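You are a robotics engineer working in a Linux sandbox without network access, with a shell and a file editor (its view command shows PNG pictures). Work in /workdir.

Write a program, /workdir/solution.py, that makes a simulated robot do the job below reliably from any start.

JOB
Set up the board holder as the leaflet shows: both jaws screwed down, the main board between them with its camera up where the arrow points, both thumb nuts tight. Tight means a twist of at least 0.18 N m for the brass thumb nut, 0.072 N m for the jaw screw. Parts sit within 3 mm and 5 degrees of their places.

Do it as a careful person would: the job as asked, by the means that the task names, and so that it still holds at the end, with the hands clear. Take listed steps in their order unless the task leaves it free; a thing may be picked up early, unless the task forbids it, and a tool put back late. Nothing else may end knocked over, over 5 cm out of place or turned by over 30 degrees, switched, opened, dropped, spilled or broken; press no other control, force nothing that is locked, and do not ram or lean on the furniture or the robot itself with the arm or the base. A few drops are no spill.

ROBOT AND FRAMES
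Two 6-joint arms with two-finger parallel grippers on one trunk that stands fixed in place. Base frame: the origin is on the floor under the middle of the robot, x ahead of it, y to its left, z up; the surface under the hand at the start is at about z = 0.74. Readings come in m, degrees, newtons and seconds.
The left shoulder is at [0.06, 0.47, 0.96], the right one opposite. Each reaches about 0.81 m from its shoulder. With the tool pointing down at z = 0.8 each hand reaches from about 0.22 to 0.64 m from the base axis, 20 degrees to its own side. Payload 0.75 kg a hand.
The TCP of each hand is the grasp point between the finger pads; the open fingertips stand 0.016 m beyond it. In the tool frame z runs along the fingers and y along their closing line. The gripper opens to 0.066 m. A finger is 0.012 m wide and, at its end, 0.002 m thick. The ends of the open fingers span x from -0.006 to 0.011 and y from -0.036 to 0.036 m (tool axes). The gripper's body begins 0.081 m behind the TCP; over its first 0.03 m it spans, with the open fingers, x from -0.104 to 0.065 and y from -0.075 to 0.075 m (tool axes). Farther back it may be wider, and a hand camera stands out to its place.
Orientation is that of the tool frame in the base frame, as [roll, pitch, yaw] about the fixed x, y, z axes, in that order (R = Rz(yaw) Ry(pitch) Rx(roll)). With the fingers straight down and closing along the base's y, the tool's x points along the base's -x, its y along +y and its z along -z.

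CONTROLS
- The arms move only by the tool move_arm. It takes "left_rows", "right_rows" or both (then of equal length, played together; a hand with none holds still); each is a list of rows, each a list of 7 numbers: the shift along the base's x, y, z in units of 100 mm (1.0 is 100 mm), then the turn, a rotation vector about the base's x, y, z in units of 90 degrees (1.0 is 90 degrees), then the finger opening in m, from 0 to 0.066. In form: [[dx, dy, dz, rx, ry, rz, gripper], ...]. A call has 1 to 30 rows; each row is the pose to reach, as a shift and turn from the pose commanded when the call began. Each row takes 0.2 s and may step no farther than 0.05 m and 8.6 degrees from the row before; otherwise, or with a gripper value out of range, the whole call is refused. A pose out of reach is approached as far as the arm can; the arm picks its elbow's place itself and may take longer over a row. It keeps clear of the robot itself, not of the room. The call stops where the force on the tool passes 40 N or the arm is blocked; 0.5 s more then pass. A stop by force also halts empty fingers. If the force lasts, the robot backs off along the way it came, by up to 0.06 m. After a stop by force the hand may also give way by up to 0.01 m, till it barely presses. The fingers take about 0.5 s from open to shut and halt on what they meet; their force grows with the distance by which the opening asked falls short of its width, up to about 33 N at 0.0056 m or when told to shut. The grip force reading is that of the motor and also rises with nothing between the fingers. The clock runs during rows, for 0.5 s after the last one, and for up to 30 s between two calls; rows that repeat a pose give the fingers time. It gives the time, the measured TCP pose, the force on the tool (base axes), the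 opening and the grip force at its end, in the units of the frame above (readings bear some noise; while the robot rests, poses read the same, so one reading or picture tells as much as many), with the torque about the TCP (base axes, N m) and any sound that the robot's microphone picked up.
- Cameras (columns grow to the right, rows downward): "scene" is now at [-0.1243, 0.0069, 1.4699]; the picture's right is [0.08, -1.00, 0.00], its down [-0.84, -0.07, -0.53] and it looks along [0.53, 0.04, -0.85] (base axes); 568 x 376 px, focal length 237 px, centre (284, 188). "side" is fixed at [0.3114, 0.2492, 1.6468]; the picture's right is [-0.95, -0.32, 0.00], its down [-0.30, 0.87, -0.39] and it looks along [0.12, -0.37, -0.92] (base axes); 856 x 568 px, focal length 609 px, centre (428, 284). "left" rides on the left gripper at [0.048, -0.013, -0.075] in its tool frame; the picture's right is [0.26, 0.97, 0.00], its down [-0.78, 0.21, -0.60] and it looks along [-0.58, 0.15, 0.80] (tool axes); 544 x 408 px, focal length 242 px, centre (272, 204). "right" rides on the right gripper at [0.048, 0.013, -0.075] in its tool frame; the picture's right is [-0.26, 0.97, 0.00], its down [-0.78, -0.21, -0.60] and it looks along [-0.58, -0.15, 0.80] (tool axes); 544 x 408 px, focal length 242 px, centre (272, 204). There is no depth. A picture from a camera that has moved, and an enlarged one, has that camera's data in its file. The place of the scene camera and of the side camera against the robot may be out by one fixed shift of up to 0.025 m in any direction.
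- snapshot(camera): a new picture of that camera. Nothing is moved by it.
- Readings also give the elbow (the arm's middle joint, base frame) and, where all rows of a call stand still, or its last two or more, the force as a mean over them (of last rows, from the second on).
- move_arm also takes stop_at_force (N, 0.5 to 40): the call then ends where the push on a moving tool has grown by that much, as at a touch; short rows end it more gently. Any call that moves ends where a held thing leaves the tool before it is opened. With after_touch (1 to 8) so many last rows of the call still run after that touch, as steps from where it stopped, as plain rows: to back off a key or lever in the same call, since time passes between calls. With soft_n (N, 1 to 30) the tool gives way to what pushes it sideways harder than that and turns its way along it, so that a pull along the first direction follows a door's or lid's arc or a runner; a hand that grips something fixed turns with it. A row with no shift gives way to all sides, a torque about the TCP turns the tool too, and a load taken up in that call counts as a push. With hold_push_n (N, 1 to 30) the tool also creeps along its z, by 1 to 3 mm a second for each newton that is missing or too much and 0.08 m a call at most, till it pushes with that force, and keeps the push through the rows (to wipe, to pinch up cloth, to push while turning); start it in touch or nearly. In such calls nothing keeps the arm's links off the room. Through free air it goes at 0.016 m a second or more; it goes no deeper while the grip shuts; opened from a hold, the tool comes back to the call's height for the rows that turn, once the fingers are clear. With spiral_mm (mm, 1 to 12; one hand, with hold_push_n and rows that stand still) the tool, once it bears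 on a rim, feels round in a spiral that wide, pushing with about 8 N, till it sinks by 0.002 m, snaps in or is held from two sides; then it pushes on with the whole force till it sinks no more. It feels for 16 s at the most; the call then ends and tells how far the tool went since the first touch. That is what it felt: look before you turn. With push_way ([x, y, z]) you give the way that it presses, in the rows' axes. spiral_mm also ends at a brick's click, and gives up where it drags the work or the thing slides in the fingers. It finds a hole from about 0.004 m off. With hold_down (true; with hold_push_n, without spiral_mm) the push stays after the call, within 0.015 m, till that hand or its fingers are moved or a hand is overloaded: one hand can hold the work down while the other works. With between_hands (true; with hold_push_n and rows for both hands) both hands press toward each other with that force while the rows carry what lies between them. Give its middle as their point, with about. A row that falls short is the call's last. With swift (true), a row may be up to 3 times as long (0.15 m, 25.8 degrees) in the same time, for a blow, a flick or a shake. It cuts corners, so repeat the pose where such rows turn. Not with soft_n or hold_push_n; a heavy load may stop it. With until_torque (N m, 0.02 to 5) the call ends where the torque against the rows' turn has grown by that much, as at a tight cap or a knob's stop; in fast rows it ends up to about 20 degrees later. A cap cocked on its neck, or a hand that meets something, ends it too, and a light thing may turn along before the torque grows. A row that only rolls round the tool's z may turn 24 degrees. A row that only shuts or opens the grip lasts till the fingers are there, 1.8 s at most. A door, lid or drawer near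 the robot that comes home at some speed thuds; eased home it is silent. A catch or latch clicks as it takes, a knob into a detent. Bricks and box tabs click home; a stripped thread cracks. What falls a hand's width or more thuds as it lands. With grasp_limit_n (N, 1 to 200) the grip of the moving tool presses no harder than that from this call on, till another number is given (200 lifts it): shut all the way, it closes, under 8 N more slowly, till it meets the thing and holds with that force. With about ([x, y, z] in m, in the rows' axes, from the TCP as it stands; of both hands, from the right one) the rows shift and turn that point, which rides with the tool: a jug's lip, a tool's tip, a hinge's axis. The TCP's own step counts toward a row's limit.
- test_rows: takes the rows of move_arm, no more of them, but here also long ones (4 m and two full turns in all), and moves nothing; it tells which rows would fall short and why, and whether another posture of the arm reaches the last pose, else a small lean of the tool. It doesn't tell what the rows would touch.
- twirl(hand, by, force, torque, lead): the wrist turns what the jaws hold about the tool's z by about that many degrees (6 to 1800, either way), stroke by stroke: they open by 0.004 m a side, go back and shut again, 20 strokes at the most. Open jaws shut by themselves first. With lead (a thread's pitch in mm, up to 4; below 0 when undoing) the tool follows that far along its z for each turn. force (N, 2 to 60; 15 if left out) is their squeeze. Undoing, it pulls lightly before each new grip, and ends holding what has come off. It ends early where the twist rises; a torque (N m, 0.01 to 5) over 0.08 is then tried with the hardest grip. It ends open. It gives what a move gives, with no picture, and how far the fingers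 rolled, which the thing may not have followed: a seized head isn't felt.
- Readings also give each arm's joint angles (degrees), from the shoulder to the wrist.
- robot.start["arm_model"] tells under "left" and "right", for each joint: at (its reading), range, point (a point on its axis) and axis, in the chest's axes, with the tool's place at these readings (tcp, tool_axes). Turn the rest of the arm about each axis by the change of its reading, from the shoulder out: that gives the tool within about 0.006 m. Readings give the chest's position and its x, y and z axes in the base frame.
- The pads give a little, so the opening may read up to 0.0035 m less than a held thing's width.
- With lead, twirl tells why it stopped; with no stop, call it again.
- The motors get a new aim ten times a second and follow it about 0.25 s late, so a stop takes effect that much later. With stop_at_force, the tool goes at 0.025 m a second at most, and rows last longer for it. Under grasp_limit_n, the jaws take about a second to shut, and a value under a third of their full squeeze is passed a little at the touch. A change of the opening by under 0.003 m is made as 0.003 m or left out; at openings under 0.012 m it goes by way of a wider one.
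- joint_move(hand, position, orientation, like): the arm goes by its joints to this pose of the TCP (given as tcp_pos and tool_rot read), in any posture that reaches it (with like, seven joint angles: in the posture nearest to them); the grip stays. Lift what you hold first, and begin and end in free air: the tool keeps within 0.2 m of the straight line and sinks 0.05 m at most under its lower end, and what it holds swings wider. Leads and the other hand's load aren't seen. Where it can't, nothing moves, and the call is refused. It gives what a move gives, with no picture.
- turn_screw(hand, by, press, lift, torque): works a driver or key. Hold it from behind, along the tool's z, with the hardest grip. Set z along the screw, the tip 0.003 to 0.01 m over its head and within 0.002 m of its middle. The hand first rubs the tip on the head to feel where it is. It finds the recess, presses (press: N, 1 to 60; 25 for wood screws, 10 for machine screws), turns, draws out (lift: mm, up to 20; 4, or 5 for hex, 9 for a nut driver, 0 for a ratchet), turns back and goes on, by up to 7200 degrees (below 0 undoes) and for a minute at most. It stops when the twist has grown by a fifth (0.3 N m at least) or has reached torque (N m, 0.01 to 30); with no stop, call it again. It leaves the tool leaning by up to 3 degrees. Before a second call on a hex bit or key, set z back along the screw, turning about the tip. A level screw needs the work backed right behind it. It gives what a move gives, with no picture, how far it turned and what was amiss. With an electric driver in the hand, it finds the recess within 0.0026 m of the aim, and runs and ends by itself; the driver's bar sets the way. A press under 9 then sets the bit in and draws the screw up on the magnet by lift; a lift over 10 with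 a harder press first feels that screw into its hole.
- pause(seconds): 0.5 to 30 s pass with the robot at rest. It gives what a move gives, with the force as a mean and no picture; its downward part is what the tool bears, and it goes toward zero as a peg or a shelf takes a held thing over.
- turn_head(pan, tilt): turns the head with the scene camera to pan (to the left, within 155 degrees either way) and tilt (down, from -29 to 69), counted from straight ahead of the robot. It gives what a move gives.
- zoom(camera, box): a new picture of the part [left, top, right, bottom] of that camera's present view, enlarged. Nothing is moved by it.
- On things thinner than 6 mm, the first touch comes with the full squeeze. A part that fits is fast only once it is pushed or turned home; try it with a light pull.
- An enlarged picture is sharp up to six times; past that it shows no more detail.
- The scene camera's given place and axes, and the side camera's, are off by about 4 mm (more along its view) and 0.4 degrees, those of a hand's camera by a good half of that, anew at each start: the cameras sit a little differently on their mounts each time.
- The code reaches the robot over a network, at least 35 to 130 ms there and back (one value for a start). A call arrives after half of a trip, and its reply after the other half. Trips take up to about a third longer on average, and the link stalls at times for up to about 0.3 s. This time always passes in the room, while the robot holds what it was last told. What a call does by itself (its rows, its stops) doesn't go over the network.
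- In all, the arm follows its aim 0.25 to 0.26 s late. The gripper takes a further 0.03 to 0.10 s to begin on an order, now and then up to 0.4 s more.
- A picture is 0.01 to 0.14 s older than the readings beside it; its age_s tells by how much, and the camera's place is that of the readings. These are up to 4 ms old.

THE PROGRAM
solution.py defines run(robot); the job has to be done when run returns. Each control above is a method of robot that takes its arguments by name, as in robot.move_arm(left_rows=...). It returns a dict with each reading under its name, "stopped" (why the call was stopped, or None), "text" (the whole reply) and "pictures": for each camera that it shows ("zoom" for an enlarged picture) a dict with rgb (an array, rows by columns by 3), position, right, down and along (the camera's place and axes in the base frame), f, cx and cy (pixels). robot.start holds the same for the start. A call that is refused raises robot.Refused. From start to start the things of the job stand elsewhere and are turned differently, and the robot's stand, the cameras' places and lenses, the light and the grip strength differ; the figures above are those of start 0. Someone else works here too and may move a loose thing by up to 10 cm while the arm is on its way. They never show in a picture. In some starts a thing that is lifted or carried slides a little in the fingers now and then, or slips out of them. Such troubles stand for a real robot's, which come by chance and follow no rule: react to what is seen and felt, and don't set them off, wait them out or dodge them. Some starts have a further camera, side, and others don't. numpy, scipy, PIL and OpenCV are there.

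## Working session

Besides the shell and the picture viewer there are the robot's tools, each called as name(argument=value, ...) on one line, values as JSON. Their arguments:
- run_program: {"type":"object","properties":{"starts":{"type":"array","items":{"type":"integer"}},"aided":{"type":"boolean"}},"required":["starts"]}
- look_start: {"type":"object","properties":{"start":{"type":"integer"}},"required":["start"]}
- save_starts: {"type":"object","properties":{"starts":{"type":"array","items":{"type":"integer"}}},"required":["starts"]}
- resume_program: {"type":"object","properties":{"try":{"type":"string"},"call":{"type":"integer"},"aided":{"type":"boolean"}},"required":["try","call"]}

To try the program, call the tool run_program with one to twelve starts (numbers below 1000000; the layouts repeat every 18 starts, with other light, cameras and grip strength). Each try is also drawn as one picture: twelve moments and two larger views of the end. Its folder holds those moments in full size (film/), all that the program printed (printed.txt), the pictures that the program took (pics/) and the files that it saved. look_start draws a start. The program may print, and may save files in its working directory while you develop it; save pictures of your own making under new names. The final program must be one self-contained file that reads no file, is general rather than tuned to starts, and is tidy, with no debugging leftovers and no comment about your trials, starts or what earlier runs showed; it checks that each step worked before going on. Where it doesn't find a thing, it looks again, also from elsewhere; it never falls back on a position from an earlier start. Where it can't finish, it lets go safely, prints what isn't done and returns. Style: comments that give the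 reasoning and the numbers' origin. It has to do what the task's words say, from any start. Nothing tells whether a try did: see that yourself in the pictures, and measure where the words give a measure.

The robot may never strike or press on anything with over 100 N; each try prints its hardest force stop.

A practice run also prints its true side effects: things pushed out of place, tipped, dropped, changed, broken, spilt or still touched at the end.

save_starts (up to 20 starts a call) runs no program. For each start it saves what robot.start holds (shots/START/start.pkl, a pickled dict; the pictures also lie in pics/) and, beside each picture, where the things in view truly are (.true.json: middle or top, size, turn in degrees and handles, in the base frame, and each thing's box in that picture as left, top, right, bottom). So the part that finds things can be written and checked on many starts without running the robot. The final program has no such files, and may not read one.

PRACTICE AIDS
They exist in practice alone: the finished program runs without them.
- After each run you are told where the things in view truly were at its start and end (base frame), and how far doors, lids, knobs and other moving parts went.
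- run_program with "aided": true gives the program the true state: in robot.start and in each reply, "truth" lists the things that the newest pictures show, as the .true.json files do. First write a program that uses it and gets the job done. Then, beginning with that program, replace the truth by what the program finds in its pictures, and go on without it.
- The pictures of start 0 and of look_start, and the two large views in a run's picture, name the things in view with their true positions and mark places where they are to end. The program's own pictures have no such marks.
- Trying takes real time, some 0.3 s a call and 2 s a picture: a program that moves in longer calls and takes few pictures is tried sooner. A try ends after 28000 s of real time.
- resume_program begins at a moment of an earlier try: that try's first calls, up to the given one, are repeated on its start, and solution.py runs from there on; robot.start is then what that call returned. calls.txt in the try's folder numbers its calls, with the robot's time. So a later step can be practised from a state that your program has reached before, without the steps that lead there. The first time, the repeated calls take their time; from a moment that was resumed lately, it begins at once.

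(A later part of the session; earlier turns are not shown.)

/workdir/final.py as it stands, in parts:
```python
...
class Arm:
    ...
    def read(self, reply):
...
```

```bash
cd /workdir; tools/sum.sh runs/125_start13{1,2,3} | cut -c1-420; grep -h " down " runs/125*/log.txt | grep "12.80" | cut -c1-40 | tr '\n' ';'
```

```text
## runs/125_start131
c16 jaw -1 t=12/22: p-0 p-0 pick l (h102l9) put cd-28.0 
c88 jaw 1 t=86/87: p0 p1 spot0.23#8 p1 pick r (h65l19) put cd-27.7 
c176 screw 1 t=175/156: p4 pick l (h30l-41) held0.60#18 held0.61#19 put-mat p4 pick l (h-105l-41) held0.71#22 put cd-10.9 sweep r[20 90 -10] run26 care0  
c514 screw -1 t=636/546: p9 pick l (h-75l0) put-mat p3 pick l (h89l34) held0.63#41 put cd-12.4 sweep l[10 20 -110] run18 care0  
c836 driver -1 t=1069/896: p11 pick l (h65l-43) held0.64#57 stance3,4,4,4,20,-100 REGFAIL#58 held0.70#59 idle-0.02..0.18 held0.68#60 held0.71#61 held0.71#62 [17 steps max0.42 >] 
c934 driver 1 t=1192/1043: p20 put p9 pick r (h-151l-43) stance2,0,0,0,100,-20 idle-0.06..0.20 [24 steps max0.37 >] 
c1059 driver 0 t=1339/1194: p10 put p0 pick l (h-46l0) put 
c1129 board 0 t=1421/1273: p6 pick r (h-63l-35) put cd-3.6 
c1189 thumb nut -1 t=1471/1311: p3 pick r (h30l10) put-mat p0 pick l (h-60l-14) put <<c1261 STOP stopped in row 1 (left hand): the held thing left the tool; the commanded pose is now the measured >> <<c1261 !! put it slipped out of the fingers>> p0 pick l (h-31l-14) put cd-8.8 sweep l[20 20 -100] idle-0.05..0.13 run15 care6 t.08 t.08 t.08 t.42 t.43 t.41 
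c1605 thumb nut 1 t=1988/1667: p1 pick r (h-104l20) put <<c1626 STOP stopped in row 2 (right hand): the held thing left the tool; the commanded pose is now the measured>> <<c1626 !! put it slipped out of the fingers>> p1 pick r (h150l20) put cd-9.3 sweep r[28 90 0] idle-0.03..0.12 run20 care7 t.07 t.04 t.05 t.15 t.38 t.36 t.41 end t=2550/2054
## runs/125_start132
c16 jaw -1 t=13/22: p-0 p-0 pick l (h93l0) put cd-27.8 
c93 jaw 1 t=88/89: p-0 p-0 pick r (h-105l0) put cd-28.2 
c168 screw 1 t=167/151: p1 pick l (h-179l19) put cd-12.3 sweep r[10 180 0] run15 care0  
c387 screw -1 t=515/437: p0 pick l (h-29l0) put ccd-12.9 sweep l[10 350 170] <<c505 STOP stopped in row 16 (left hand): the force on the tool passed its limit at 40 N (the readings are from>> <<c626 STOP stopped in row 24 (left hand): the held thing left the tool; the commanded pose is now the measured >> run17 care0  
c675 driver -1 t=923/784: p15 pick l (h89l-43) held0.71#52 stance7,4,4,4,90,-15 held0.71#53 idle0.10..0.25 held0.70#56 [6 steps max0.36 >] 
c762 driver 1 t=1035/914: p3 stance3,0,0,0,5,-110 held0.70#58 idle-0.03..0.16 held0.70#59 held0.71#60 [22 steps max0.37 >] held0.69#62 
c843 driver 0 t=1123/1033: p11 put p1 pick l (h29l20) put 
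c913 board 0 t=1208/1129: p0 pick r (h86l10) put cd-4.5 
c972 thumb nut -1 t=1256/1168: p1 pick r (h60l-28) put cd-8.0 sweep l[0 100 -80] idle-0.04..0.05 run10 care4 t.12 t.27 t.35 t.33 
c1236 thumb nut 1 t=1611/1414: p0 pick r (h47l-14) put cd-8.9 sweep r[0 70 -110] idle-0.03..0.08 run9 care6 t.05 t.09 t.09 t.34 t.39 t.46 end t=1975/1668
## runs/125_start133
c15 jaw -1 t=13/24: p17 p25 p1 p2 pick r (h103l-27) put cd-26.3 
c115 jaw 1 t=144/154: p23 p28 pick l (h-74l51) put-mat p0 pick r (h-89l-15) put cd-28.1 
c242 screw 1 t=289/274: p4 pick r (h-135l-43) put cd-12.4 sweep r[10 160 -10] run19 care0  
c526 screw -1 t=726/619: p1 pick l (h74l27) put cd-13.0 sweep l[35 360 270] run29 care0  
c874 driver -1 t=1175/1009: p11 pick l (h58l-43) stance3,3,0,3,15,-100 REGFAIL#58 held0.71#59 idle-0.03..0.26 held0.71#60 held0.70#62 [21 steps max0.36 >] 
c971 driver 1 t=1300/1163: p23 put p13 pick r (h-74l-42) stance6,7,7,7,100,-20 idle-0.05..0.14 [15 steps max0.36 >] held0.71#71 
c1084 driver 0 t=1434/1292: p10 put p0 pick l (h-60l0) put 
c1156 board 0 t=1523/1378: p0 pick r (h101l9) put cd-4.2 
c1213 thumb nut -1 t=1573/1417: p1 pick r (h60l-28) put cd-8.1 sweep r[28 80 0] idle-0.03..0.04 run24 care5 t.09 t.08 t.32 t.34 t.39 
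c1757 thumb nut 1 t=2167/1789: p0 pick r (h-119l0) put cd-9.3 sweep r[0 190 10] idle-0.04..0.08 run10 care6 T104 t.39 t.07 t.13 t.38 t.33 t.35 end t=2559/2093
c300 down [0.3 -0.1 -10.9] 12.80;c632 down [-0.7 0.2 -12.4] 12.80;c231 down [-0.4 -0.1 -12.3] 12.80;c465 down [0.5 -0.1 -12.9] 12.80;c306 down [0.2 -0.2 -12.4] 12.80;c582 down [-1.0 0.4 -13.0] 12.80;c232 down [-0.3 -0.9 -12.7] 12.80;c515 down [-0.4 1.3 -13.3] 12.80;c230 down [0.0 -1.0 -12.4] 12.80;c508 down [0.0 0.5 -13.1] 12.80;c388 down [-0.6 -0.2 -12.4] 12.80;c590 down [-0.1 0.1 -12.8] 12.80;
```

```bash
cd /workdir; awk '{n=substr($1,2)+0; if(n>=465&&n<=520||n>=612&&n<=632)print}' runs/125_start132/log.txt | grep -v "reg \|step" | cut -c1-130; grep -n "STOP" -B3 -A2 runs/115_start125/log.txt | grep -v "step\|reg" | cut -c1-130 | sed -n 1,30p
```

```text
c465 down [0.5 -0.1 -12.9] 12.80
c468 == sits left screw [420.8 110.0 753.0] t=584/490
c470 gauge 0.83 [-0.1 -0.1 -1.0 -0.5 0.5 -0.0] #40
c470 == tighten screw t=584/492
c470 sweep 1.73 left [10.0 350.0 170.0]
c475 gauge 0.95 [0.16 0.04 -0.50 -0.19 0.08 0.00] #41
c479 gauge 0.83 [0.06 0.03 -0.21 -0.20 0.13 -0.00] #42
c487 stroke False 179.81 [-0.5 -1.1 0.2] 7.70 0.07 False
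c497 stroke False 178.84 [0.8 -0.2 1.0] 7.70 0.07 False
c502 gauge 0.91 [-0.03 -0.03 0.09 -0.05 0.05 0.00] #43
c505 STOP stopped in row 16 (left hand): the force on the tool passed its limit at 40 N (the readings are from after the stop); th
c505 stroke False 96.29 [-1.2 -0.3 0.0] 7.70 -0.04 False
c517 stroke False 179.32 [0.27 0.55 -0.14] 7.70 0.13 False
c612 stroke False 179.86 [0.22 0.20 0.79] 7.40 0.16 False
c617 gauge 0.92 [-0.04 0.05 0.09 -0.06 -0.05 -0.00] #48
c626 STOP stopped in row 24 (left hand): the held thing left the tool; the commanded pose is now the measured one
c626 stroke False 158.64 [-0.18 -0.56 0.87] 0.00 -0.05 False
78-c126 grip [-0.7 -1.5 0.2 0.0 -0.3 -0.9] 57.40 33.50
79-c128 held 0.99 221 [0.17 -0.13 0.36 0.30 -0.47 0.39] #10
80-c128 == put right [529.3 -53.4 753.8] t=128/107
81:c129 STOP stopped in row 2 (right hand): the held thing left the tool; the commanded pose is now the measured one
82-c129 !! put it slipped out of the fingers
83-c143 survey jaw(519,-187,746) nut(391,-122,747) nut(426,-227,747) ard(337,7,747) ock(465,231,748) rew(465,213,754) rew(465,249,
--
189-c267 down [-0.4 0.8 -8.0] 12.80
190:c269 STOP stopped in row 1 (left hand): the force on the tool passed its limit at 40 N (the readings are from after the stop);
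191-c270 == sits left screw [529.3 -72.4 753.0] t=264/208
--
215-c315 grip [-0.04 -0.16 0.11 -0.17 -0.35 0.75] 57.40 33.10
216-c317 held 0.98 171 [0.49 0.18 0.69 -0.15 0.04 -0.75] #29
217-c317 == put right [500.0 -260.0 740.0] t=314/254
218:c320 STOP stopped in row 9 (right hand): the held thing left the tool; the commanded pose is now the measured one
219-c320 !! put it slipped out of the fingers
220-c338 survey jaw(513,-232,746) nut(391,-123,747) nut(426,-227,747) ard(337,7,747) ock(465,231,748) rew(465,213,754) rew(409,9,7
--
636-c992 gauge 0.87 [-0.01 -0.09 -0.20 -0.17 0.15 0.00] #70
638-c995 stroke False 169.81 [2.6 0.6 0.1] 7.90 0.09 False
639:c1000 STOP stopped in row 14 (left hand): the force on the tool passed its limit at 40 N (the readings are from after the stop
640-c1000 stroke False 77.96 [-0.1 1.4 0.1] 0.00 -0.03 False
--
658-c1023 stroke False 169.30 [-0.5 -0.2 1.2] 7.90 0.04 False
659:c1024 STOP stopped in row 1 (left hand): the held thing left the tool; the commanded pose is now the measured one
--
956-c1493 grip [0.8 0.0 0.3 0.1 -0.4 0.9] 14.90 32.90
957:c1494 STOP stopped in row 7 (right hand): the held thing left the tool; the commanded pose is now the measured one
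958-c1494 !! pick it slipped out of the fingers
959-c1507 survey nut(391,-123,747) nut(426,-227,747) ard(333,7,741) ock(465,231,748)
```

```bash
cd /workdir; cat build.py; cat src/f_survey.py
```

```text
"""concatenates src into one file without the logging calls"""
import glob,re,sys
s=''.join(open(f).read().strip('\n')+'\n\n\n' for f in sorted(glob.glob('/workdir/src/[a-y]_*.py'))).rstrip('\n')+'\n'
s=s.replace('''
    def note(self, *words, **more):
        pass
''','')
s=''.join(l for l in s.splitlines(True) if not re.match(r'\s*(self\.|hands\.|self\.hands\.)note\(',l) and not l.rstrip().endswith('#dbg'))
assert 'note(' not in s
compile(s,'solution','exec');open(sys.argv[1] if len(sys.argv)>1 else '/workdir/final.py','w').write(s);print(len(s.splitlines()),'lines')
# ----------------------------------------------------------------------------------------------
# The survey: coloured patches in a view from above, each checked by fitting its shape
# ----------------------------------------------------------------------------------------------

AREA = (150.0, 950.0), (-560.0, 480.0)   # the bench in front of the robot, in x and y
CELL = 2.0                               # mm a pixel of the chart
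LEAFLET_LEAN, LEAFLET_HIGH = rad(25), 310.0
COUNT = {JAW: 2, SCREW: 2, BOARD: 1, NUT: 2, BLOCK: 1, DRIVER: 1}
LYING = np.arctan((HEAD_R - SHANK_R) / SHANK)   # a lying screw rests on its head's rim and its tip


def disc(mm):
    return cv2.getStructuringElement(cv2.MORPH_ELLIPSE, (2 * round(mm / CELL) + 1,) * 2)


def opened(mask, mm):
    return cv2.morphologyEx(mask.astype(np.uint8), cv2.MORPH_OPEN, disc(mm)) > 0


def prism(xy, high):
    s = Shape()
    hull = np.float32([xy - 1, xy + 1, xy + (1, -1)]).reshape(-1, 2)
    s.solids.append(Solid([[*p, z] for p in cv2.boxPoints(cv2.minAreaRect(hull)) for z in (TABLE, TABLE + high)]))
    return Thing(s, np.eye(4))


def cast(eye, points, z):
    """Where points appear on the level z to an eye."""
    return eye[:2] + (points[:, :2] - eye[:2]) * (eye[2] - z) / np.maximum(eye[2] - points[:, 2:], 30)


def lying(x, y, toward, z=TABLE + 3.7):
    """The pose of a screw that lies with its middle at x, y and its head toward this bearing."""
    return flat(x, y, z, toward) @ frame(exp([0, np.pi / 2 - LYING, 0])) @ shift(z=-(SHANK + HEAD) / 2)


def laid(x, y, toward):
    """The same for the driver and the middle of its handle. It rests with its tip 6.7 degrees down."""
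    return flat(x, y, TABLE + 16.3, toward) @ frame(exp([0, rad(83.3), 0])) @ shift(*-DRIVER.solids[0].middle)


class Chart:
    """A picture redrawn as from straight above. Its colours are counted against the grey mat's,
    fitted as a smooth surface, so that neither the light nor the camera's colour cast matters."""

    def __init__(self, view):
        self.view, self.level, self.covers = view, TABLE + 6, []
        x, y = np.meshgrid(*(np.arange(*ends, CELL) for ends in AREA))
        P = carry(inv(view.camera), np.stack([x, y, 0 * x + self.level], -1))
        self.open = view.shows(P.reshape(-1, 3)).reshape(x.shape)
        shade = np.log(view.colour(view.pixel(P)) + 8)
        u, v = (x - 500) / 400, y / 400
        terms = np.stack([u ** 0, u, v, u * u, u * v, v * v], -1)
        mat = np.median(shade[self.open & (np.abs(x - 460) < 130) & (np.abs(y + 30) < 330)], 0) + 0 * shade
        for near in (0.16, 0.12, 0.1, 0.1):
            bare = self.largest(self.open & (norm(shade - mat, axis=-1) < near * np.sqrt(3))
                                & (np.ptp(shade - mat, axis=-1) < 0.1))
            mat = terms @ np.linalg.lstsq(terms[bare][::7], shade[bare][::7], rcond=None)[0]
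        self.mat = np.zeros(x.shape, np.uint8)
        cv2.fillConvexPoly(self.mat, cv2.convexHull(np.argwhere(bare)[:, ::-1].astype(np.int32)), 1)
        ratio, inside = np.exp(shade - mat), cv2.erode(self.mat, disc(4)) > 0
        r, g, b = np.moveaxis(ratio / ratio.sum(-1, keepdims=True), -1, 0)
        self.light = light = ratio.mean(-1).astype(np.float32)
        self.gold = (r - b > 0.2) & (g - b > 0.1) & (cv2.dilate(self.mat, disc(60)) > 0)
        self.blue, self.green, self.red, self.white, self.dark = (mask & inside for mask in (
            b - r > 0.2, (2 * g - r - b > 0.13) & (g > b), (r - g > 0.2) & (g - b < 0.1),
            (light > 1.08) & (np.abs(r - b) < 0.1), light < 0.62))
        self.glint = np.abs(light - cv2.medianBlur(cv2.medianBlur(light, 5), 5)) * inside

    @staticmethod
    def largest(mask):
        _, labels, stats, _ = cv2.connectedComponentsWithStats(opened(mask, 4).astype(np.uint8))
        if len(stats) < 2:
            raise Trouble("the mat isn't in view")
        return labels == 1 + stats[1:, cv2.CC_STAT_AREA].argmax()

    @staticmethod
    def cells(xy):
        """The rows and columns of points of the chart."""
        return tuple(((xy - [AREA[0][0], AREA[1][0]]) / CELL).round().astype(np.int32).T[::-1])

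    def patches(self, mask, least, most, close=0.0, upon=()):
        """The x, y of the pixels of each patch with an area in this range, the largest first. What
        known things cover is left out, but for those that a part may lie upon."""
        for thing, covered in self.covers:
            mask = mask if thing in upon else mask & ~covered
        mask = cv2.morphologyEx((mask & self.open).astype(np.uint8), cv2.MORPH_CLOSE, disc(close))
        _, labels, stats, _ = cv2.connectedComponentsWithStats(mask)
        areas = stats[:, cv2.CC_STAT_AREA] * CELL ** 2
        return [np.argwhere(labels == k)[:, ::-1] * CELL + [AREA[0][0], AREA[1][0]]
                for k in np.argsort(-areas) if k and least < areas[k] < most]

    def raised(self, xy, z):
        """Where points of the chart truly are if they lie at the height z."""
        eye = self.view.camera[:3, 3]
        return eye[:2] + (xy - eye[:2]) * (eye[2] - z) / (eye[2] - self.level)

    def cover(self, thing, margin):
        """Takes what a known thing hides out of the search."""
        mask = np.zeros(self.open.shape, np.uint8)
        for solid in thing.shape.solids:
            xy = cast(self.view.camera[:3, 3], carry(thing.pose, solid.points), self.level)
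            cv2.fillConvexPoly(mask, cv2.convexHull(np.column_stack(self.cells(xy)[::-1])), 1)
        self.covers.append((thing, cv2.dilate(mask, disc(margin)) > 0))


def extent(xy):
    """The middle of a patch and the bearing of its long sides."""
    box = cv2.boxPoints(cv2.minAreaRect(xy.astype(np.float32)))
    along = max(box[1] - box[0], box[2] - box[1], key=norm)
    return box.mean(0), np.arctan2(along[1], along[0])


class Surveyor(Bench):
    def __init__(self, robot):
        super().__init__(robot)
        self.leaflet = self.chart = None
        self.before = {}   # for each shape, the head's chart from before such a part was first lifted
        self.origins = {}   # and where that part lay
        self.doubts = []   # where finds have come to nothing in the present step

    def trusted(self, thing):
        return sum(norm(thing.middle - point) < 15 for point in self.doubts) < 2

    def overview(self, pan, tilt):
        self.call("turn_head", pan=pan, tilt=tilt)
        self.head = self.shoot("scene", None)
        return Chart(self.picture(None, np.array([450, -40, TABLE]), 700))

    def find_holder(self, chart):
        """The holder is the dark plate with an orange arrow on it. Its fit also tells how far the
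        head's camera is off in height; its place then defines the frame that all else goes by."""
        around = cv2.blur(chart.dark.astype(np.float32), (30, 30)) > 0.5
        for xy in chart.patches(chart.gold & around, 120, 700):
            x, y = chart.raised(xy.mean(0), TABLE + PLATE)
            holder, view = Thing(HOLDER, None), self.picture(None, np.array([x, y, TABLE]), 220)
            guesses = [flat(x, y, TABLE, yaw) for yaw in rad(np.arange(0, 360, 10))]
            seen = self.recognise(view, holder, guesses, (10, 10, 15), (0.007, 0.007, 0.1))
            if seen.good:
                self.head_shift = shift(z=TABLE - seen.place[2, 3]) @ self.head_shift
                self.holder = Thing(HOLDER, flat(*seen.place[:2, 3], TABLE, yaw_of(seen.place)))
                return True
        return False

    def find_leaflet(self, chart):
        """The leaflet is the big white patch behind the holder; its near edge stands on the bench."""
        for xy in chart.patches(opened(chart.white, 2), 1e4, 1e6, 6):
            hull = cv2.approxPolyDP(cv2.convexHull(xy.astype(np.float32)), 6, True)[:, 0]
            a, b = max(zip(hull, np.roll(hull, -1, 0)), key=lambda e: e[0][1] - e[1][1] - abs(e[0][0] - e[1][0]))
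            a, b = chart.raised(np.array([a, b]), TABLE)
            if norm(a - b) > 150 and abs((a + b)[1] / 2 - self.holder.pose[1, 3]) < 250:
                s, half = Shape(), norm(a - b) / 2 + 5
                back, top = LEAFLET_HIGH * np.sin(LEAFLET_LEAN), LEAFLET_HIGH * np.cos(LEAFLET_LEAN)
                s.solids.append(Solid([[x, y, z] for x, z in ((-3, 0), (back, top), (back + 40, 0)) for y in (-half, half)]))
                self.leaflet = Thing(s, flat(*(a + b) / 2, TABLE, np.arctan2(b[0] - a[0], a[1] - b[1])))
                return True
        return False

    def silhouette(self, view, thing, span):
        """Seeks a lying screw within span mm. Its edges hardly show against the grey, but it is
        rough with thread and highlights where the mat and its shadows are smooth."""
        middle, eye = carry(thing.pose, UP * (SHANK + HEAD) / 2), view.camera[:3, 3]
        cell = max(0.3, 0.8 * norm(middle - eye) / view.f)
        n, steps = round(20 / cell), np.arange(-span - 20, span + 20, cell)
        x, y = np.meshgrid(middle[0] + steps, middle[1] + steps)
        P = carry(inv(view.camera), np.stack([x, y, 0 * x + middle[2]], -1))
        shown = view.shows(P.reshape(-1, 3), self.hiders(view, thing)).reshape(x.shape)
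        shown = cv2.erode(shown.astype(np.uint8), np.ones((5, 5))) > 0
        light = np.log(view.colour(view.pixel(P)).sum(-1) + 60)
        levels = np.clip((light - 4.5) * 110, 0, 255).astype(np.uint8)
        # Of the two measures, the median's is blind to straight edges and the mean's to broad patches.
        detail = np.minimum(*(cv2.GaussianBlur(np.abs(rest), (0, 0), 0.8) for rest in (
            light - cv2.GaussianBlur(light, (0, 0), 1.0), (levels - 1.0 * cv2.medianBlur(levels, 7)) / 110)))
        grain = 2 * np.median(detail)
        detail = cv2.morphologyEx(detail, cv2.MORPH_CLOSE, np.ones((5, 5)))
        rough = np.float32((np.clip((detail - grain - 0.003) / (grain + 0.004), 0, 1) - 0.5) * shown)
        fits = []
        for yaw in rad(np.arange(0, 360, 5)):
            inside = np.zeros((2 * n + 1,) * 2, np.uint8)
            for solid in SCREW.solids:
                xy = cast(eye, carry(lying(*middle[:2], yaw, middle[2]), solid.points), middle[2]) - middle[:2]
                cv2.fillConvexPoly(inside, cv2.convexHull(np.int32(xy / cell + n + 0.5)), 1)
            inside = cv2.dilate(inside, np.ones((3, 3)))
            around = cv2.dilate(inside, disc(3 * CELL / cell))
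            _, score, _, (column, row) = cv2.minMaxLoc(
                cv2.matchTemplate(rough, np.float32((4.0 * inside - 2.0 * around) / around.sum()), cv2.TM_CCORR))
            fits.append(Fit(lying(x[0, column + n], y[row + n, 0], yaw, middle[2]), share=score))
        seen = max(fits, key=lambda seen: seen.share)
        seen.view, seen.place, seen.good = view, seen.pose, seen.share > 0.6
        return seen

    @staticmethod
    def guesses(shape, chart, xy):
        """Poses to start a fit from, for a patch; and by how many mm and radians they may be off."""
        middle, bearing = extent(xy)
        x, y = chart.raised(middle, TABLE + {SCREW: 4, DRIVER: 17}.get(shape, shape.solids[0].middle[2]))
        round_about, level = rad(np.arange(0, 360, 15)), ((5, 5, 2), (0.01, 0.01, 0.15))
        if shape is JAW:
            return [flat(x, y, TABLE, yaw) for yaw in round_about], *level
        if shape is DRIVER:   # the patch takes in its collar and some shadow
            return [laid(x, y, yaw) @ shift(z=z) for yaw in rad(np.arange(0, 360, 9)) for z in (5, 11)], *level
        if shape is BOARD:   # flat on the mat, on its rest, or propped up against that
            return [flat(*chart.raised(middle, TABLE + z), TABLE + z, bearing + yaw) @ frame(exp([rad(roll), 0, 0]))
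                    for yaw in (0, np.pi) for z, roll in ((0, 0), (REST_HIGH, 0), (7, 17), (7, -17))], (6, 6, 4), (0.15,) * 3
        if shape is SCREW:
            return [lying(x, y, bearing)], *level
        return [flat(x + dx, y, TABLE, bearing + yaw) for dx in (-5, 0, 5)
                for yaw in ((-0.15, 0, 0.15) if shape is BLOCK else (0,))], *level

    def tumbles(self, shape, chart, xy):
        """The same for a part that has fallen on or against the holder."""
        middle, centre = extent(xy)[0], shape.solids[0].middle
        half = {SCREW: 3.7, DRIVER: 17}.get(shape, centre[2])
        for z in np.arange(TABLE + DECK + 12, TABLE + half, -1):   # along the ray till it would rest on something
            point = np.r_[chart.raised(middle, z), z]
            if any(solid.distance(carry(inv(thing.pose), point)) < half
                   for thing in [self.holder, *self.fitted] for solid in thing.shape.solids[:1]):
                break
        if shape is SCREW:   # lying there, or else standing in a hole close by
            holes = [self.holder.pose @ shift(x, 0, PLATE - 0.8) for x in (-HOLE_X, HOLE_X)]
            return [lying(*point[:2], 0, z + 0.5)] + [hole for hole in holes if norm((hole[:3, 3] - point)[:2]) < 15], 1, 0.02
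        yaws = (0,) if shape is NUT else rad(np.arange(0, 360, 15))
        tilts = np.vstack([ring(0, 0, 0, rad(tilt), n) for tilt, n in ((0, 1), (15, 5), (32, 8))])
        rest = laid(0, 0, 0)[:3, :3] if shape is DRIVER else np.eye(3)
        return [frame(exp(tilt) @ exp(UP * yaw) @ rest, point) @ shift(*-centre) for yaw in yaws for tilt in tilts], 6, (0.2,) * 3

    def identify(self, chart, shape, patches, wanted, fallen):
        """Looks closely at each patch; the best fits join the loose things."""
        found = []
        for xy in patches if wanted > 0 else ():
            guesses, mm, turn = (self.tumbles if fallen else self.guesses)(shape, chart, xy)
            thing = Thing(shape, guesses[0], self.holder if fallen else None)
            view = self.picture(chart.view.arm, thing.middle, 150)
            seen = self.recognise(view, thing, guesses[-1:] if shape is SCREW else guesses, mm, turn)
            if shape is SCREW and not (seen.good and tilt_of(seen.place) < 0.2):
                seen = self.silhouette(view, thing, 8)
            thing.pose = seen.place if fallen else self.grounded(seen, shape)
            filled = self.holes(view, thing) if shape is BLOCK else []
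            if seen.share > 0.6 and filled is not None:
                found.append((seen.share, thing, filled))
        for _, thing, filled in sorted(found, key=lambda entry: -entry[0]):
            if wanted and all(norm(thing.middle - other.middle) > 8 for other in self.loose if other.shape is shape):
                self.loose += [thing] + [Thing(SCREW, thing.pose @ shift(x, 0, BLOCK_SEAT), thing) for x in filled]
                chart.cover(thing, 3)
                wanted -= self.trusted(thing)

    @staticmethod
    def grounded(seen, shape):
        """A fit is least sure of the distance: a part on the mat is slid along the line of sight till
        it touches the mat. Only the board may lie higher, on its rest."""
        ray = seen.place[:3, 3] - seen.view.camera[:3, 3]
        low = lowest(shape.solids, seen.place) - TABLE
        floor = REST_HIGH * (shape is BOARD and low > REST_HIGH / 2 and tilt_of(seen.place) < 0.07)
        return shift(*ray * (floor - low) / ray[2]) @ seen.place

    @staticmethod
    def holes(view, block):
        """Which of the block's holes have a screw; None if it has no holes, as the board's rest."""
        def light(x, z):
            P = np.vstack([ring(x, 0, z, r) for r in (0.7, 2, 3.3)])
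            return view.colour(view.pixel(carry(inv(view.camera) @ block.pose, P))[None]).sum(-1)
        white, places = np.median(light(0, BLOCK_HIGH)), (-BLOCK_X, BLOCK_X)
        if all(light(x, BLOCK_HIGH).min() < 0.7 * white for x in places):
            return [x for x in places if (light(x, BLOCK_SEAT + SHANK + HEAD) < 0.8 * white).mean() > 0.2]

    def search(self, chart, shape, fallen=False):
        """Looks for the missing parts of a shape among the patches of their colour and size (in mm2)."""
        upon = [thing for thing in [self.holder, *self.fitted] if thing.shape is not shape] * fallen
        if shape is SCREW:   # a lying one: anything small that stands out from the mat, or is new on the holder
            if fallen and norm(gap(chart.view.camera, self.before[SCREW].view.camera)[3:]) > rad(2):
                return
            odd = np.abs(chart.light - self.before[SCREW].light) if fallen else chart.glint
            patches = [xy for xy in chart.patches(odd > 0.09, 16, 500, 4, upon) if np.ptp(xy, axis=0).max() < 36]
            patches.sort(key=lambda xy: -odd[chart.cells(xy)].sum())
        elif shape is DRIVER:   # its handle is red and black and thick; the trunk may hide half of it
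            patches = [xy for xy in chart.patches(opened(chart.red | chart.dark, 6), 400, 6000, 4, upon[1:])
                       if chart.red[chart.cells(xy)].any()]
        else:   # the board's green is cut up by its shields, so wider gaps are closed
            patches = chart.patches(*{JAW: (chart.blue, 1200, 6000, 6), NUT: (chart.gold, 250, 1500, 2),
                                      BOARD: (chart.green, 1000, 7000, 18), BLOCK: (chart.white, 900, 4500, 6)}[shape], upon)
        missing = COUNT[shape] - sum(thing.shape is shape and self.trusted(thing) for thing in self.fitted + self.loose)
        self.identify(chart, shape, patches[:4], missing, fallen)

    def survey(self, chart, wanted):
        """Finds the loose parts anew, and what else lies about."""
        self.loose = [thing for thing in self.loose if self.mounted(thing) and self.trusted(thing)]
        self.clutter, self.chart = [self.leaflet], chart
        for thing in self.things:
            chart.cover(thing, 3)
        for shape in (JAW, NUT, BOARD, BLOCK) + (DRIVER,) * (wanted is DRIVER):
            self.search(chart, shape)
        # Unless it is wanted, the driver is only in the way: a handle 34 thick with a bright shaft.
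        thick = opened(chart.red | chart.dark, 6)
        for xy in chart.patches(chart.red | chart.dark | (chart.glint > 0.12), 400, 6000, 4):
            cells, xy = chart.cells(xy), chart.raised(xy, TABLE + 17)
            if chart.red[cells].any() and thick[cells].any():
                self.clutter += [prism(xy[thick[cells]], 34), prism(xy, 19)]
        self.clutter += [prism(xy, 11) for xy in chart.patches(chart.white, 150, 3000, 4)]
        for thing in self.clutter:
            chart.cover(thing, 3)
        self.search(chart, SCREW)
```

```bash
cd /workdir; python build.py; head -40 final.py; awk 'length>120{n++} END{print n" lines over 120"}' final.py; awk 'length>120{print FILENAME":"FNR": "length}' final.py | tr '\n' ' ' | sed 's/final.py://g'; python -m pyflakes final.py 2>&1 | head
```

```text
2298 lines
import functools
import itertools

import cv2
import numpy as np
from scipy.spatial import ConvexHull
from scipy.spatial.transform import Rotation

# ----------------------------------------------------------------------------------------------
# Geometry. Lengths are in mm throughout, angles in radians unless a name says degrees.
# ----------------------------------------------------------------------------------------------

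UP = np.array([0.0, 0.0, 1.0])
rad, deg, norm = np.radians, np.degrees, np.linalg.norm


class Trouble(Exception):
    """A step went wrong."""


def unit(v):
    return np.asarray(v, float) / (norm(v, axis=-1, keepdims=True) + 1e-12)


def exp(w):
    return cv2.Rodrigues(np.asarray(w, float))[0]


def log(R):
    return Rotation.from_matrix(R).as_rotvec()


def frame(R=np.eye(3), p=(0, 0, 0)):
    T = np.eye(4)
    T[:3, :3], T[:3, 3] = R, p
    return T


def shift(x=0.0, y=0.0, z=0.0):
    return frame(p=(x, y, z))
19 lines over 120
848: 123 1083: 125 1133: 125 1150: 126 1154: 130 1209: 125 1284: 124 1426: 125 1427: 122 1437: 122 1506: 122 1596: 123 1628: 125 1630: 124 1653: 121 1656: 125 1717: 128 1829: 122 2171: 121 
python3.13: No module named pyflakes
```

```bash
cd /workdir; cat > tools/unused.py <<'EOF'
import ast,re,sys,collections
s=open(sys.argv[1]).read();t=ast.parse(s)
loads=collections.Counter()
for n in ast.walk(t):
    if isinstance(n,ast.Name) and isinstance(n.ctx,ast.Load): loads[n.id]+=1
    if isinstance(n,ast.Attribute) and isinstance(n.ctx,ast.Load): loads[n.attr]+=1
for n in ast.walk(t):
    if isinstance(n,(ast.FunctionDef,ast.ClassDef)) and not loads[n.name] and not n.name.startswith('__'): print('def',n.name,n.lineno)
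    if isinstance(n,ast.Attribute) and isinstance(n.ctx,ast.Store) and not loads[n.attr]: print('attr',n.attr,n.lineno)
    if isinstance(n,ast.Name) and isinstance(n.ctx,ast.Store) and not loads[n.id] and n.id!='_': print('name',n.id,n.lineno)
    if isinstance(n,ast.FunctionDef):
        L={m.id for m in ast.walk(n) if isinstance(m,ast.Name) and isinstance(m.ctx,ast.Load)}
        for m in ast.walk(n):
            if isinstance(m,ast.Name) and isinstance(m.ctx,ast.Store) and m.id not in L and m.id!='_': print('local',m.id,m.lineno)
        for a in n.args.args:
            if a.arg not in L and a.arg!='self': print('arg',a.arg,n.name)
EOF
python tools/unused.py final.py; awk 'length>120{print FNR": "$0}' final.py; sed -n 41,141p src/a_geom.py
```

```text
attr squeeze 672
848:         return next((thing for thing in self.fitted if thing.shape is shape and end * (back @ thing.pose)[0, 3] > 0), None)
1083:                 s.solids.append(Solid([[x, y, z] for x, z in ((-3, 0), (back, top), (back + 40, 0)) for y in (-half, half)]))
1133:                     for yaw in (0, np.pi) for z, roll in ((0, 0), (REST_HIGH, 0), (7, 17), (7, -17))], (6, 6, 4), (0.15,) * 3
1150:             return [lying(*point[:2], 0, z + 0.5)] + [hole for hole in holes if norm((hole[:3, 3] - point)[:2]) < 15], 1, 0.02
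1154:         return [frame(exp(tilt) @ exp(UP * yaw) @ rest, point) @ shift(*-centre) for yaw in yaws for tilt in tilts], 6, (0.2,) * 3
1209:                                       BOARD: (chart.green, 1000, 7000, 18), BLOCK: (chart.white, 900, 4500, 6)}[shape], upon)
1284:         tilts = [(lean, 0) for lean in (-20, 0, 20, 38)] + [(lean, roll) for lean in (0, 25) for roll in (-30, -20, 20, 30)]
1426:                 pose = {SCREW: lying, DRIVER: laid}[shape](x, y, yaw) if shape in (SCREW, DRIVER) else flat(x, y, TABLE, yaw)
1427:                 free = min(clearance(shape.solids[:3 if shape is DRIVER else 1], pose, other.shape.solids, other.pose, 25)
1437:         return any(thing.shape is SCREW and thing is not but and norm(thing.middle - mouth) < 12 for thing in self.things)
1506:                 return frame(exp(across * (tilt + flare * (1 - np.cos(heading - bearing)))), tip) @ flat(0, 0, 0, heading)
1596:             poses = [frame(R, point - R @ (arm.eye[:3, 3] + distance * unit([-0.42, arm.sign * 0.08, 0.9]))) for R in axes]
1628:                 seen = self.match(view, base, (mm, mm, mm if mounted else min(mm, 1.5)), (*tilt, mm / 60), 4 * mm * (mm > 3))
1630:             seen.good |= base.shape is DRIVER and mm < 3 and seen.share > 0.56 and norm(gap(seen.place, base.pose)[:3]) < mm
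1653:             seen = self.recognise(view, thing, [pads @ slide @ inv(pads) @ thing.pose for slide in slides], *loose, pads)
1656:             seen.good |= seen.share > 0.56 and seen.count > 20 and (driver or norm(off[:3]) < 2.5 and norm(off[3:]) < rad(5))
1717:         if thing.shape is BOARD or thing.shape is SCREW and tilt_of(thing.pose) > 1:   # so low that the tips have to touch down
1829:         seen = max((self.recognise(view, thing, guesses, np.minimum(mm, most), turn) for most in (0.7, 9)), key=Fit.worth)
2171:         aside, high, tilt = {JAW: (1.1, 1.6, 2.2), BOARD: (2.5, 1.2, 1.9), NUT: (1.6, 3.5, 7), SCREW: (1.8, 6, 8)}[shape]


def flat(x, y, z, yaw):
    return frame(exp(UP * yaw), (x, y, z))


def lifted(T, mm):
    return shift(z=mm) @ T


def inv(T):
    return frame(T[:3, :3].T, -T[:3, :3].T @ T[:3, 3])


def carry(T, P):
    return np.asarray(P, float) @ T[:3, :3].T + T[:3, 3]


def yaw_of(T):
    return np.arctan2(T[1, 0], T[0, 0])


def tilt_of(T):
    return np.arccos(np.clip(T[2, 2], -1, 1))


def wrap(a, period=2 * np.pi):
    return (a + period / 2) % period - period / 2


def nudge(T, d):
    """T shifted by d[:3] and turned about its own origin by d[3:], both in the outer axes."""
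    return frame(exp(d[3:]) @ T[:3, :3], T[:3, 3] + d[:3])


def swung(T, turn, point):
    """T turned by a rotation vector about a point, both in the outer axes."""
    return frame(exp(turn), point) @ shift(*-np.asarray(point)) @ T


def gap(A, B):
    """The nudge that takes B to A."""
    return np.r_[A[:3, 3] - B[:3, 3], log(A[:3, :3] @ B[:3, :3].T)]


def about(a, b):
    """Turns a small nudge told about the point a into the same one told about b."""
    M = np.eye(6)
    M[:3, 3:] = np.cross(np.eye(3), b - a).T
    return M


def ring(x, y, z, r, n=12):
    a = np.arange(n) * 2 * np.pi / n
    return np.c_[x + r * np.cos(a), y + r * np.sin(a), np.full(n, float(z))]


def corners(xs, ys, zs):
    return np.array([[x, y, z] for x in xs for y in ys for z in zs], float)


class Solid:
    """A convex body, for telling what it hides and how near something comes to it."""

    def __init__(self, points):
        self.points = np.asarray(points, float)
        self.planes = np.unique(ConvexHull(self.points).equations.round(5), axis=0)
        self.middle = self.points.mean(0)
        self.radius = norm(self.points - self.middle, axis=1).max()

    def cloud(self):
        """Points along its edges, 5 mm apart at most."""
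        pairs = {tuple(sorted(face[[i, i - 1]])) for face in ConvexHull(self.points).simplices for i in range(3)}
        return np.vstack([np.linspace(*self.points[[a, b]], int(norm(self.points[a] - self.points[b]) / 5) + 2)
                          for a, b in pairs])

    def hides(self, eye, P, grow):
        a = self.planes[:, :3] @ eye + self.planes[:, 3] - grow
        b = P @ self.planes[:, :3].T + self.planes[:, 3] - grow
        t = a / np.where(np.abs(a - b) < 1e-9, 1e-9, a - b)
        enter = np.where((a > 0) & (b <= 0), t, 0).max(1)
        leave = np.where((a <= 0) & (b > 0), t, 1).min(1)
        return (enter < leave) & ~((a > 0) & (b > 0)).any(1)

    def distance(self, P):
        return (P @ self.planes[:, :3].T + self.planes[:, 3]).max(-1)


def lowest(solids, T):
    return min(carry(T, solid.points)[:, 2].min() for solid in solids)


def clearance(solids, A, others, B, enough=15.0):
    """The least distance between two sets of solids at the poses A and B, up to enough."""
    M, least = inv(B) @ A, enough
    for a in solids:
        middle = carry(M, a.middle)
        for b in others:
            if norm(middle - b.middle) - b.radius - a.radius < least and b.distance(middle) - a.radius < least:
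                least = min(least, b.distance(carry(M, a.cloud)).min(), a.distance(carry(inv(M), b.cloud)).min())
```

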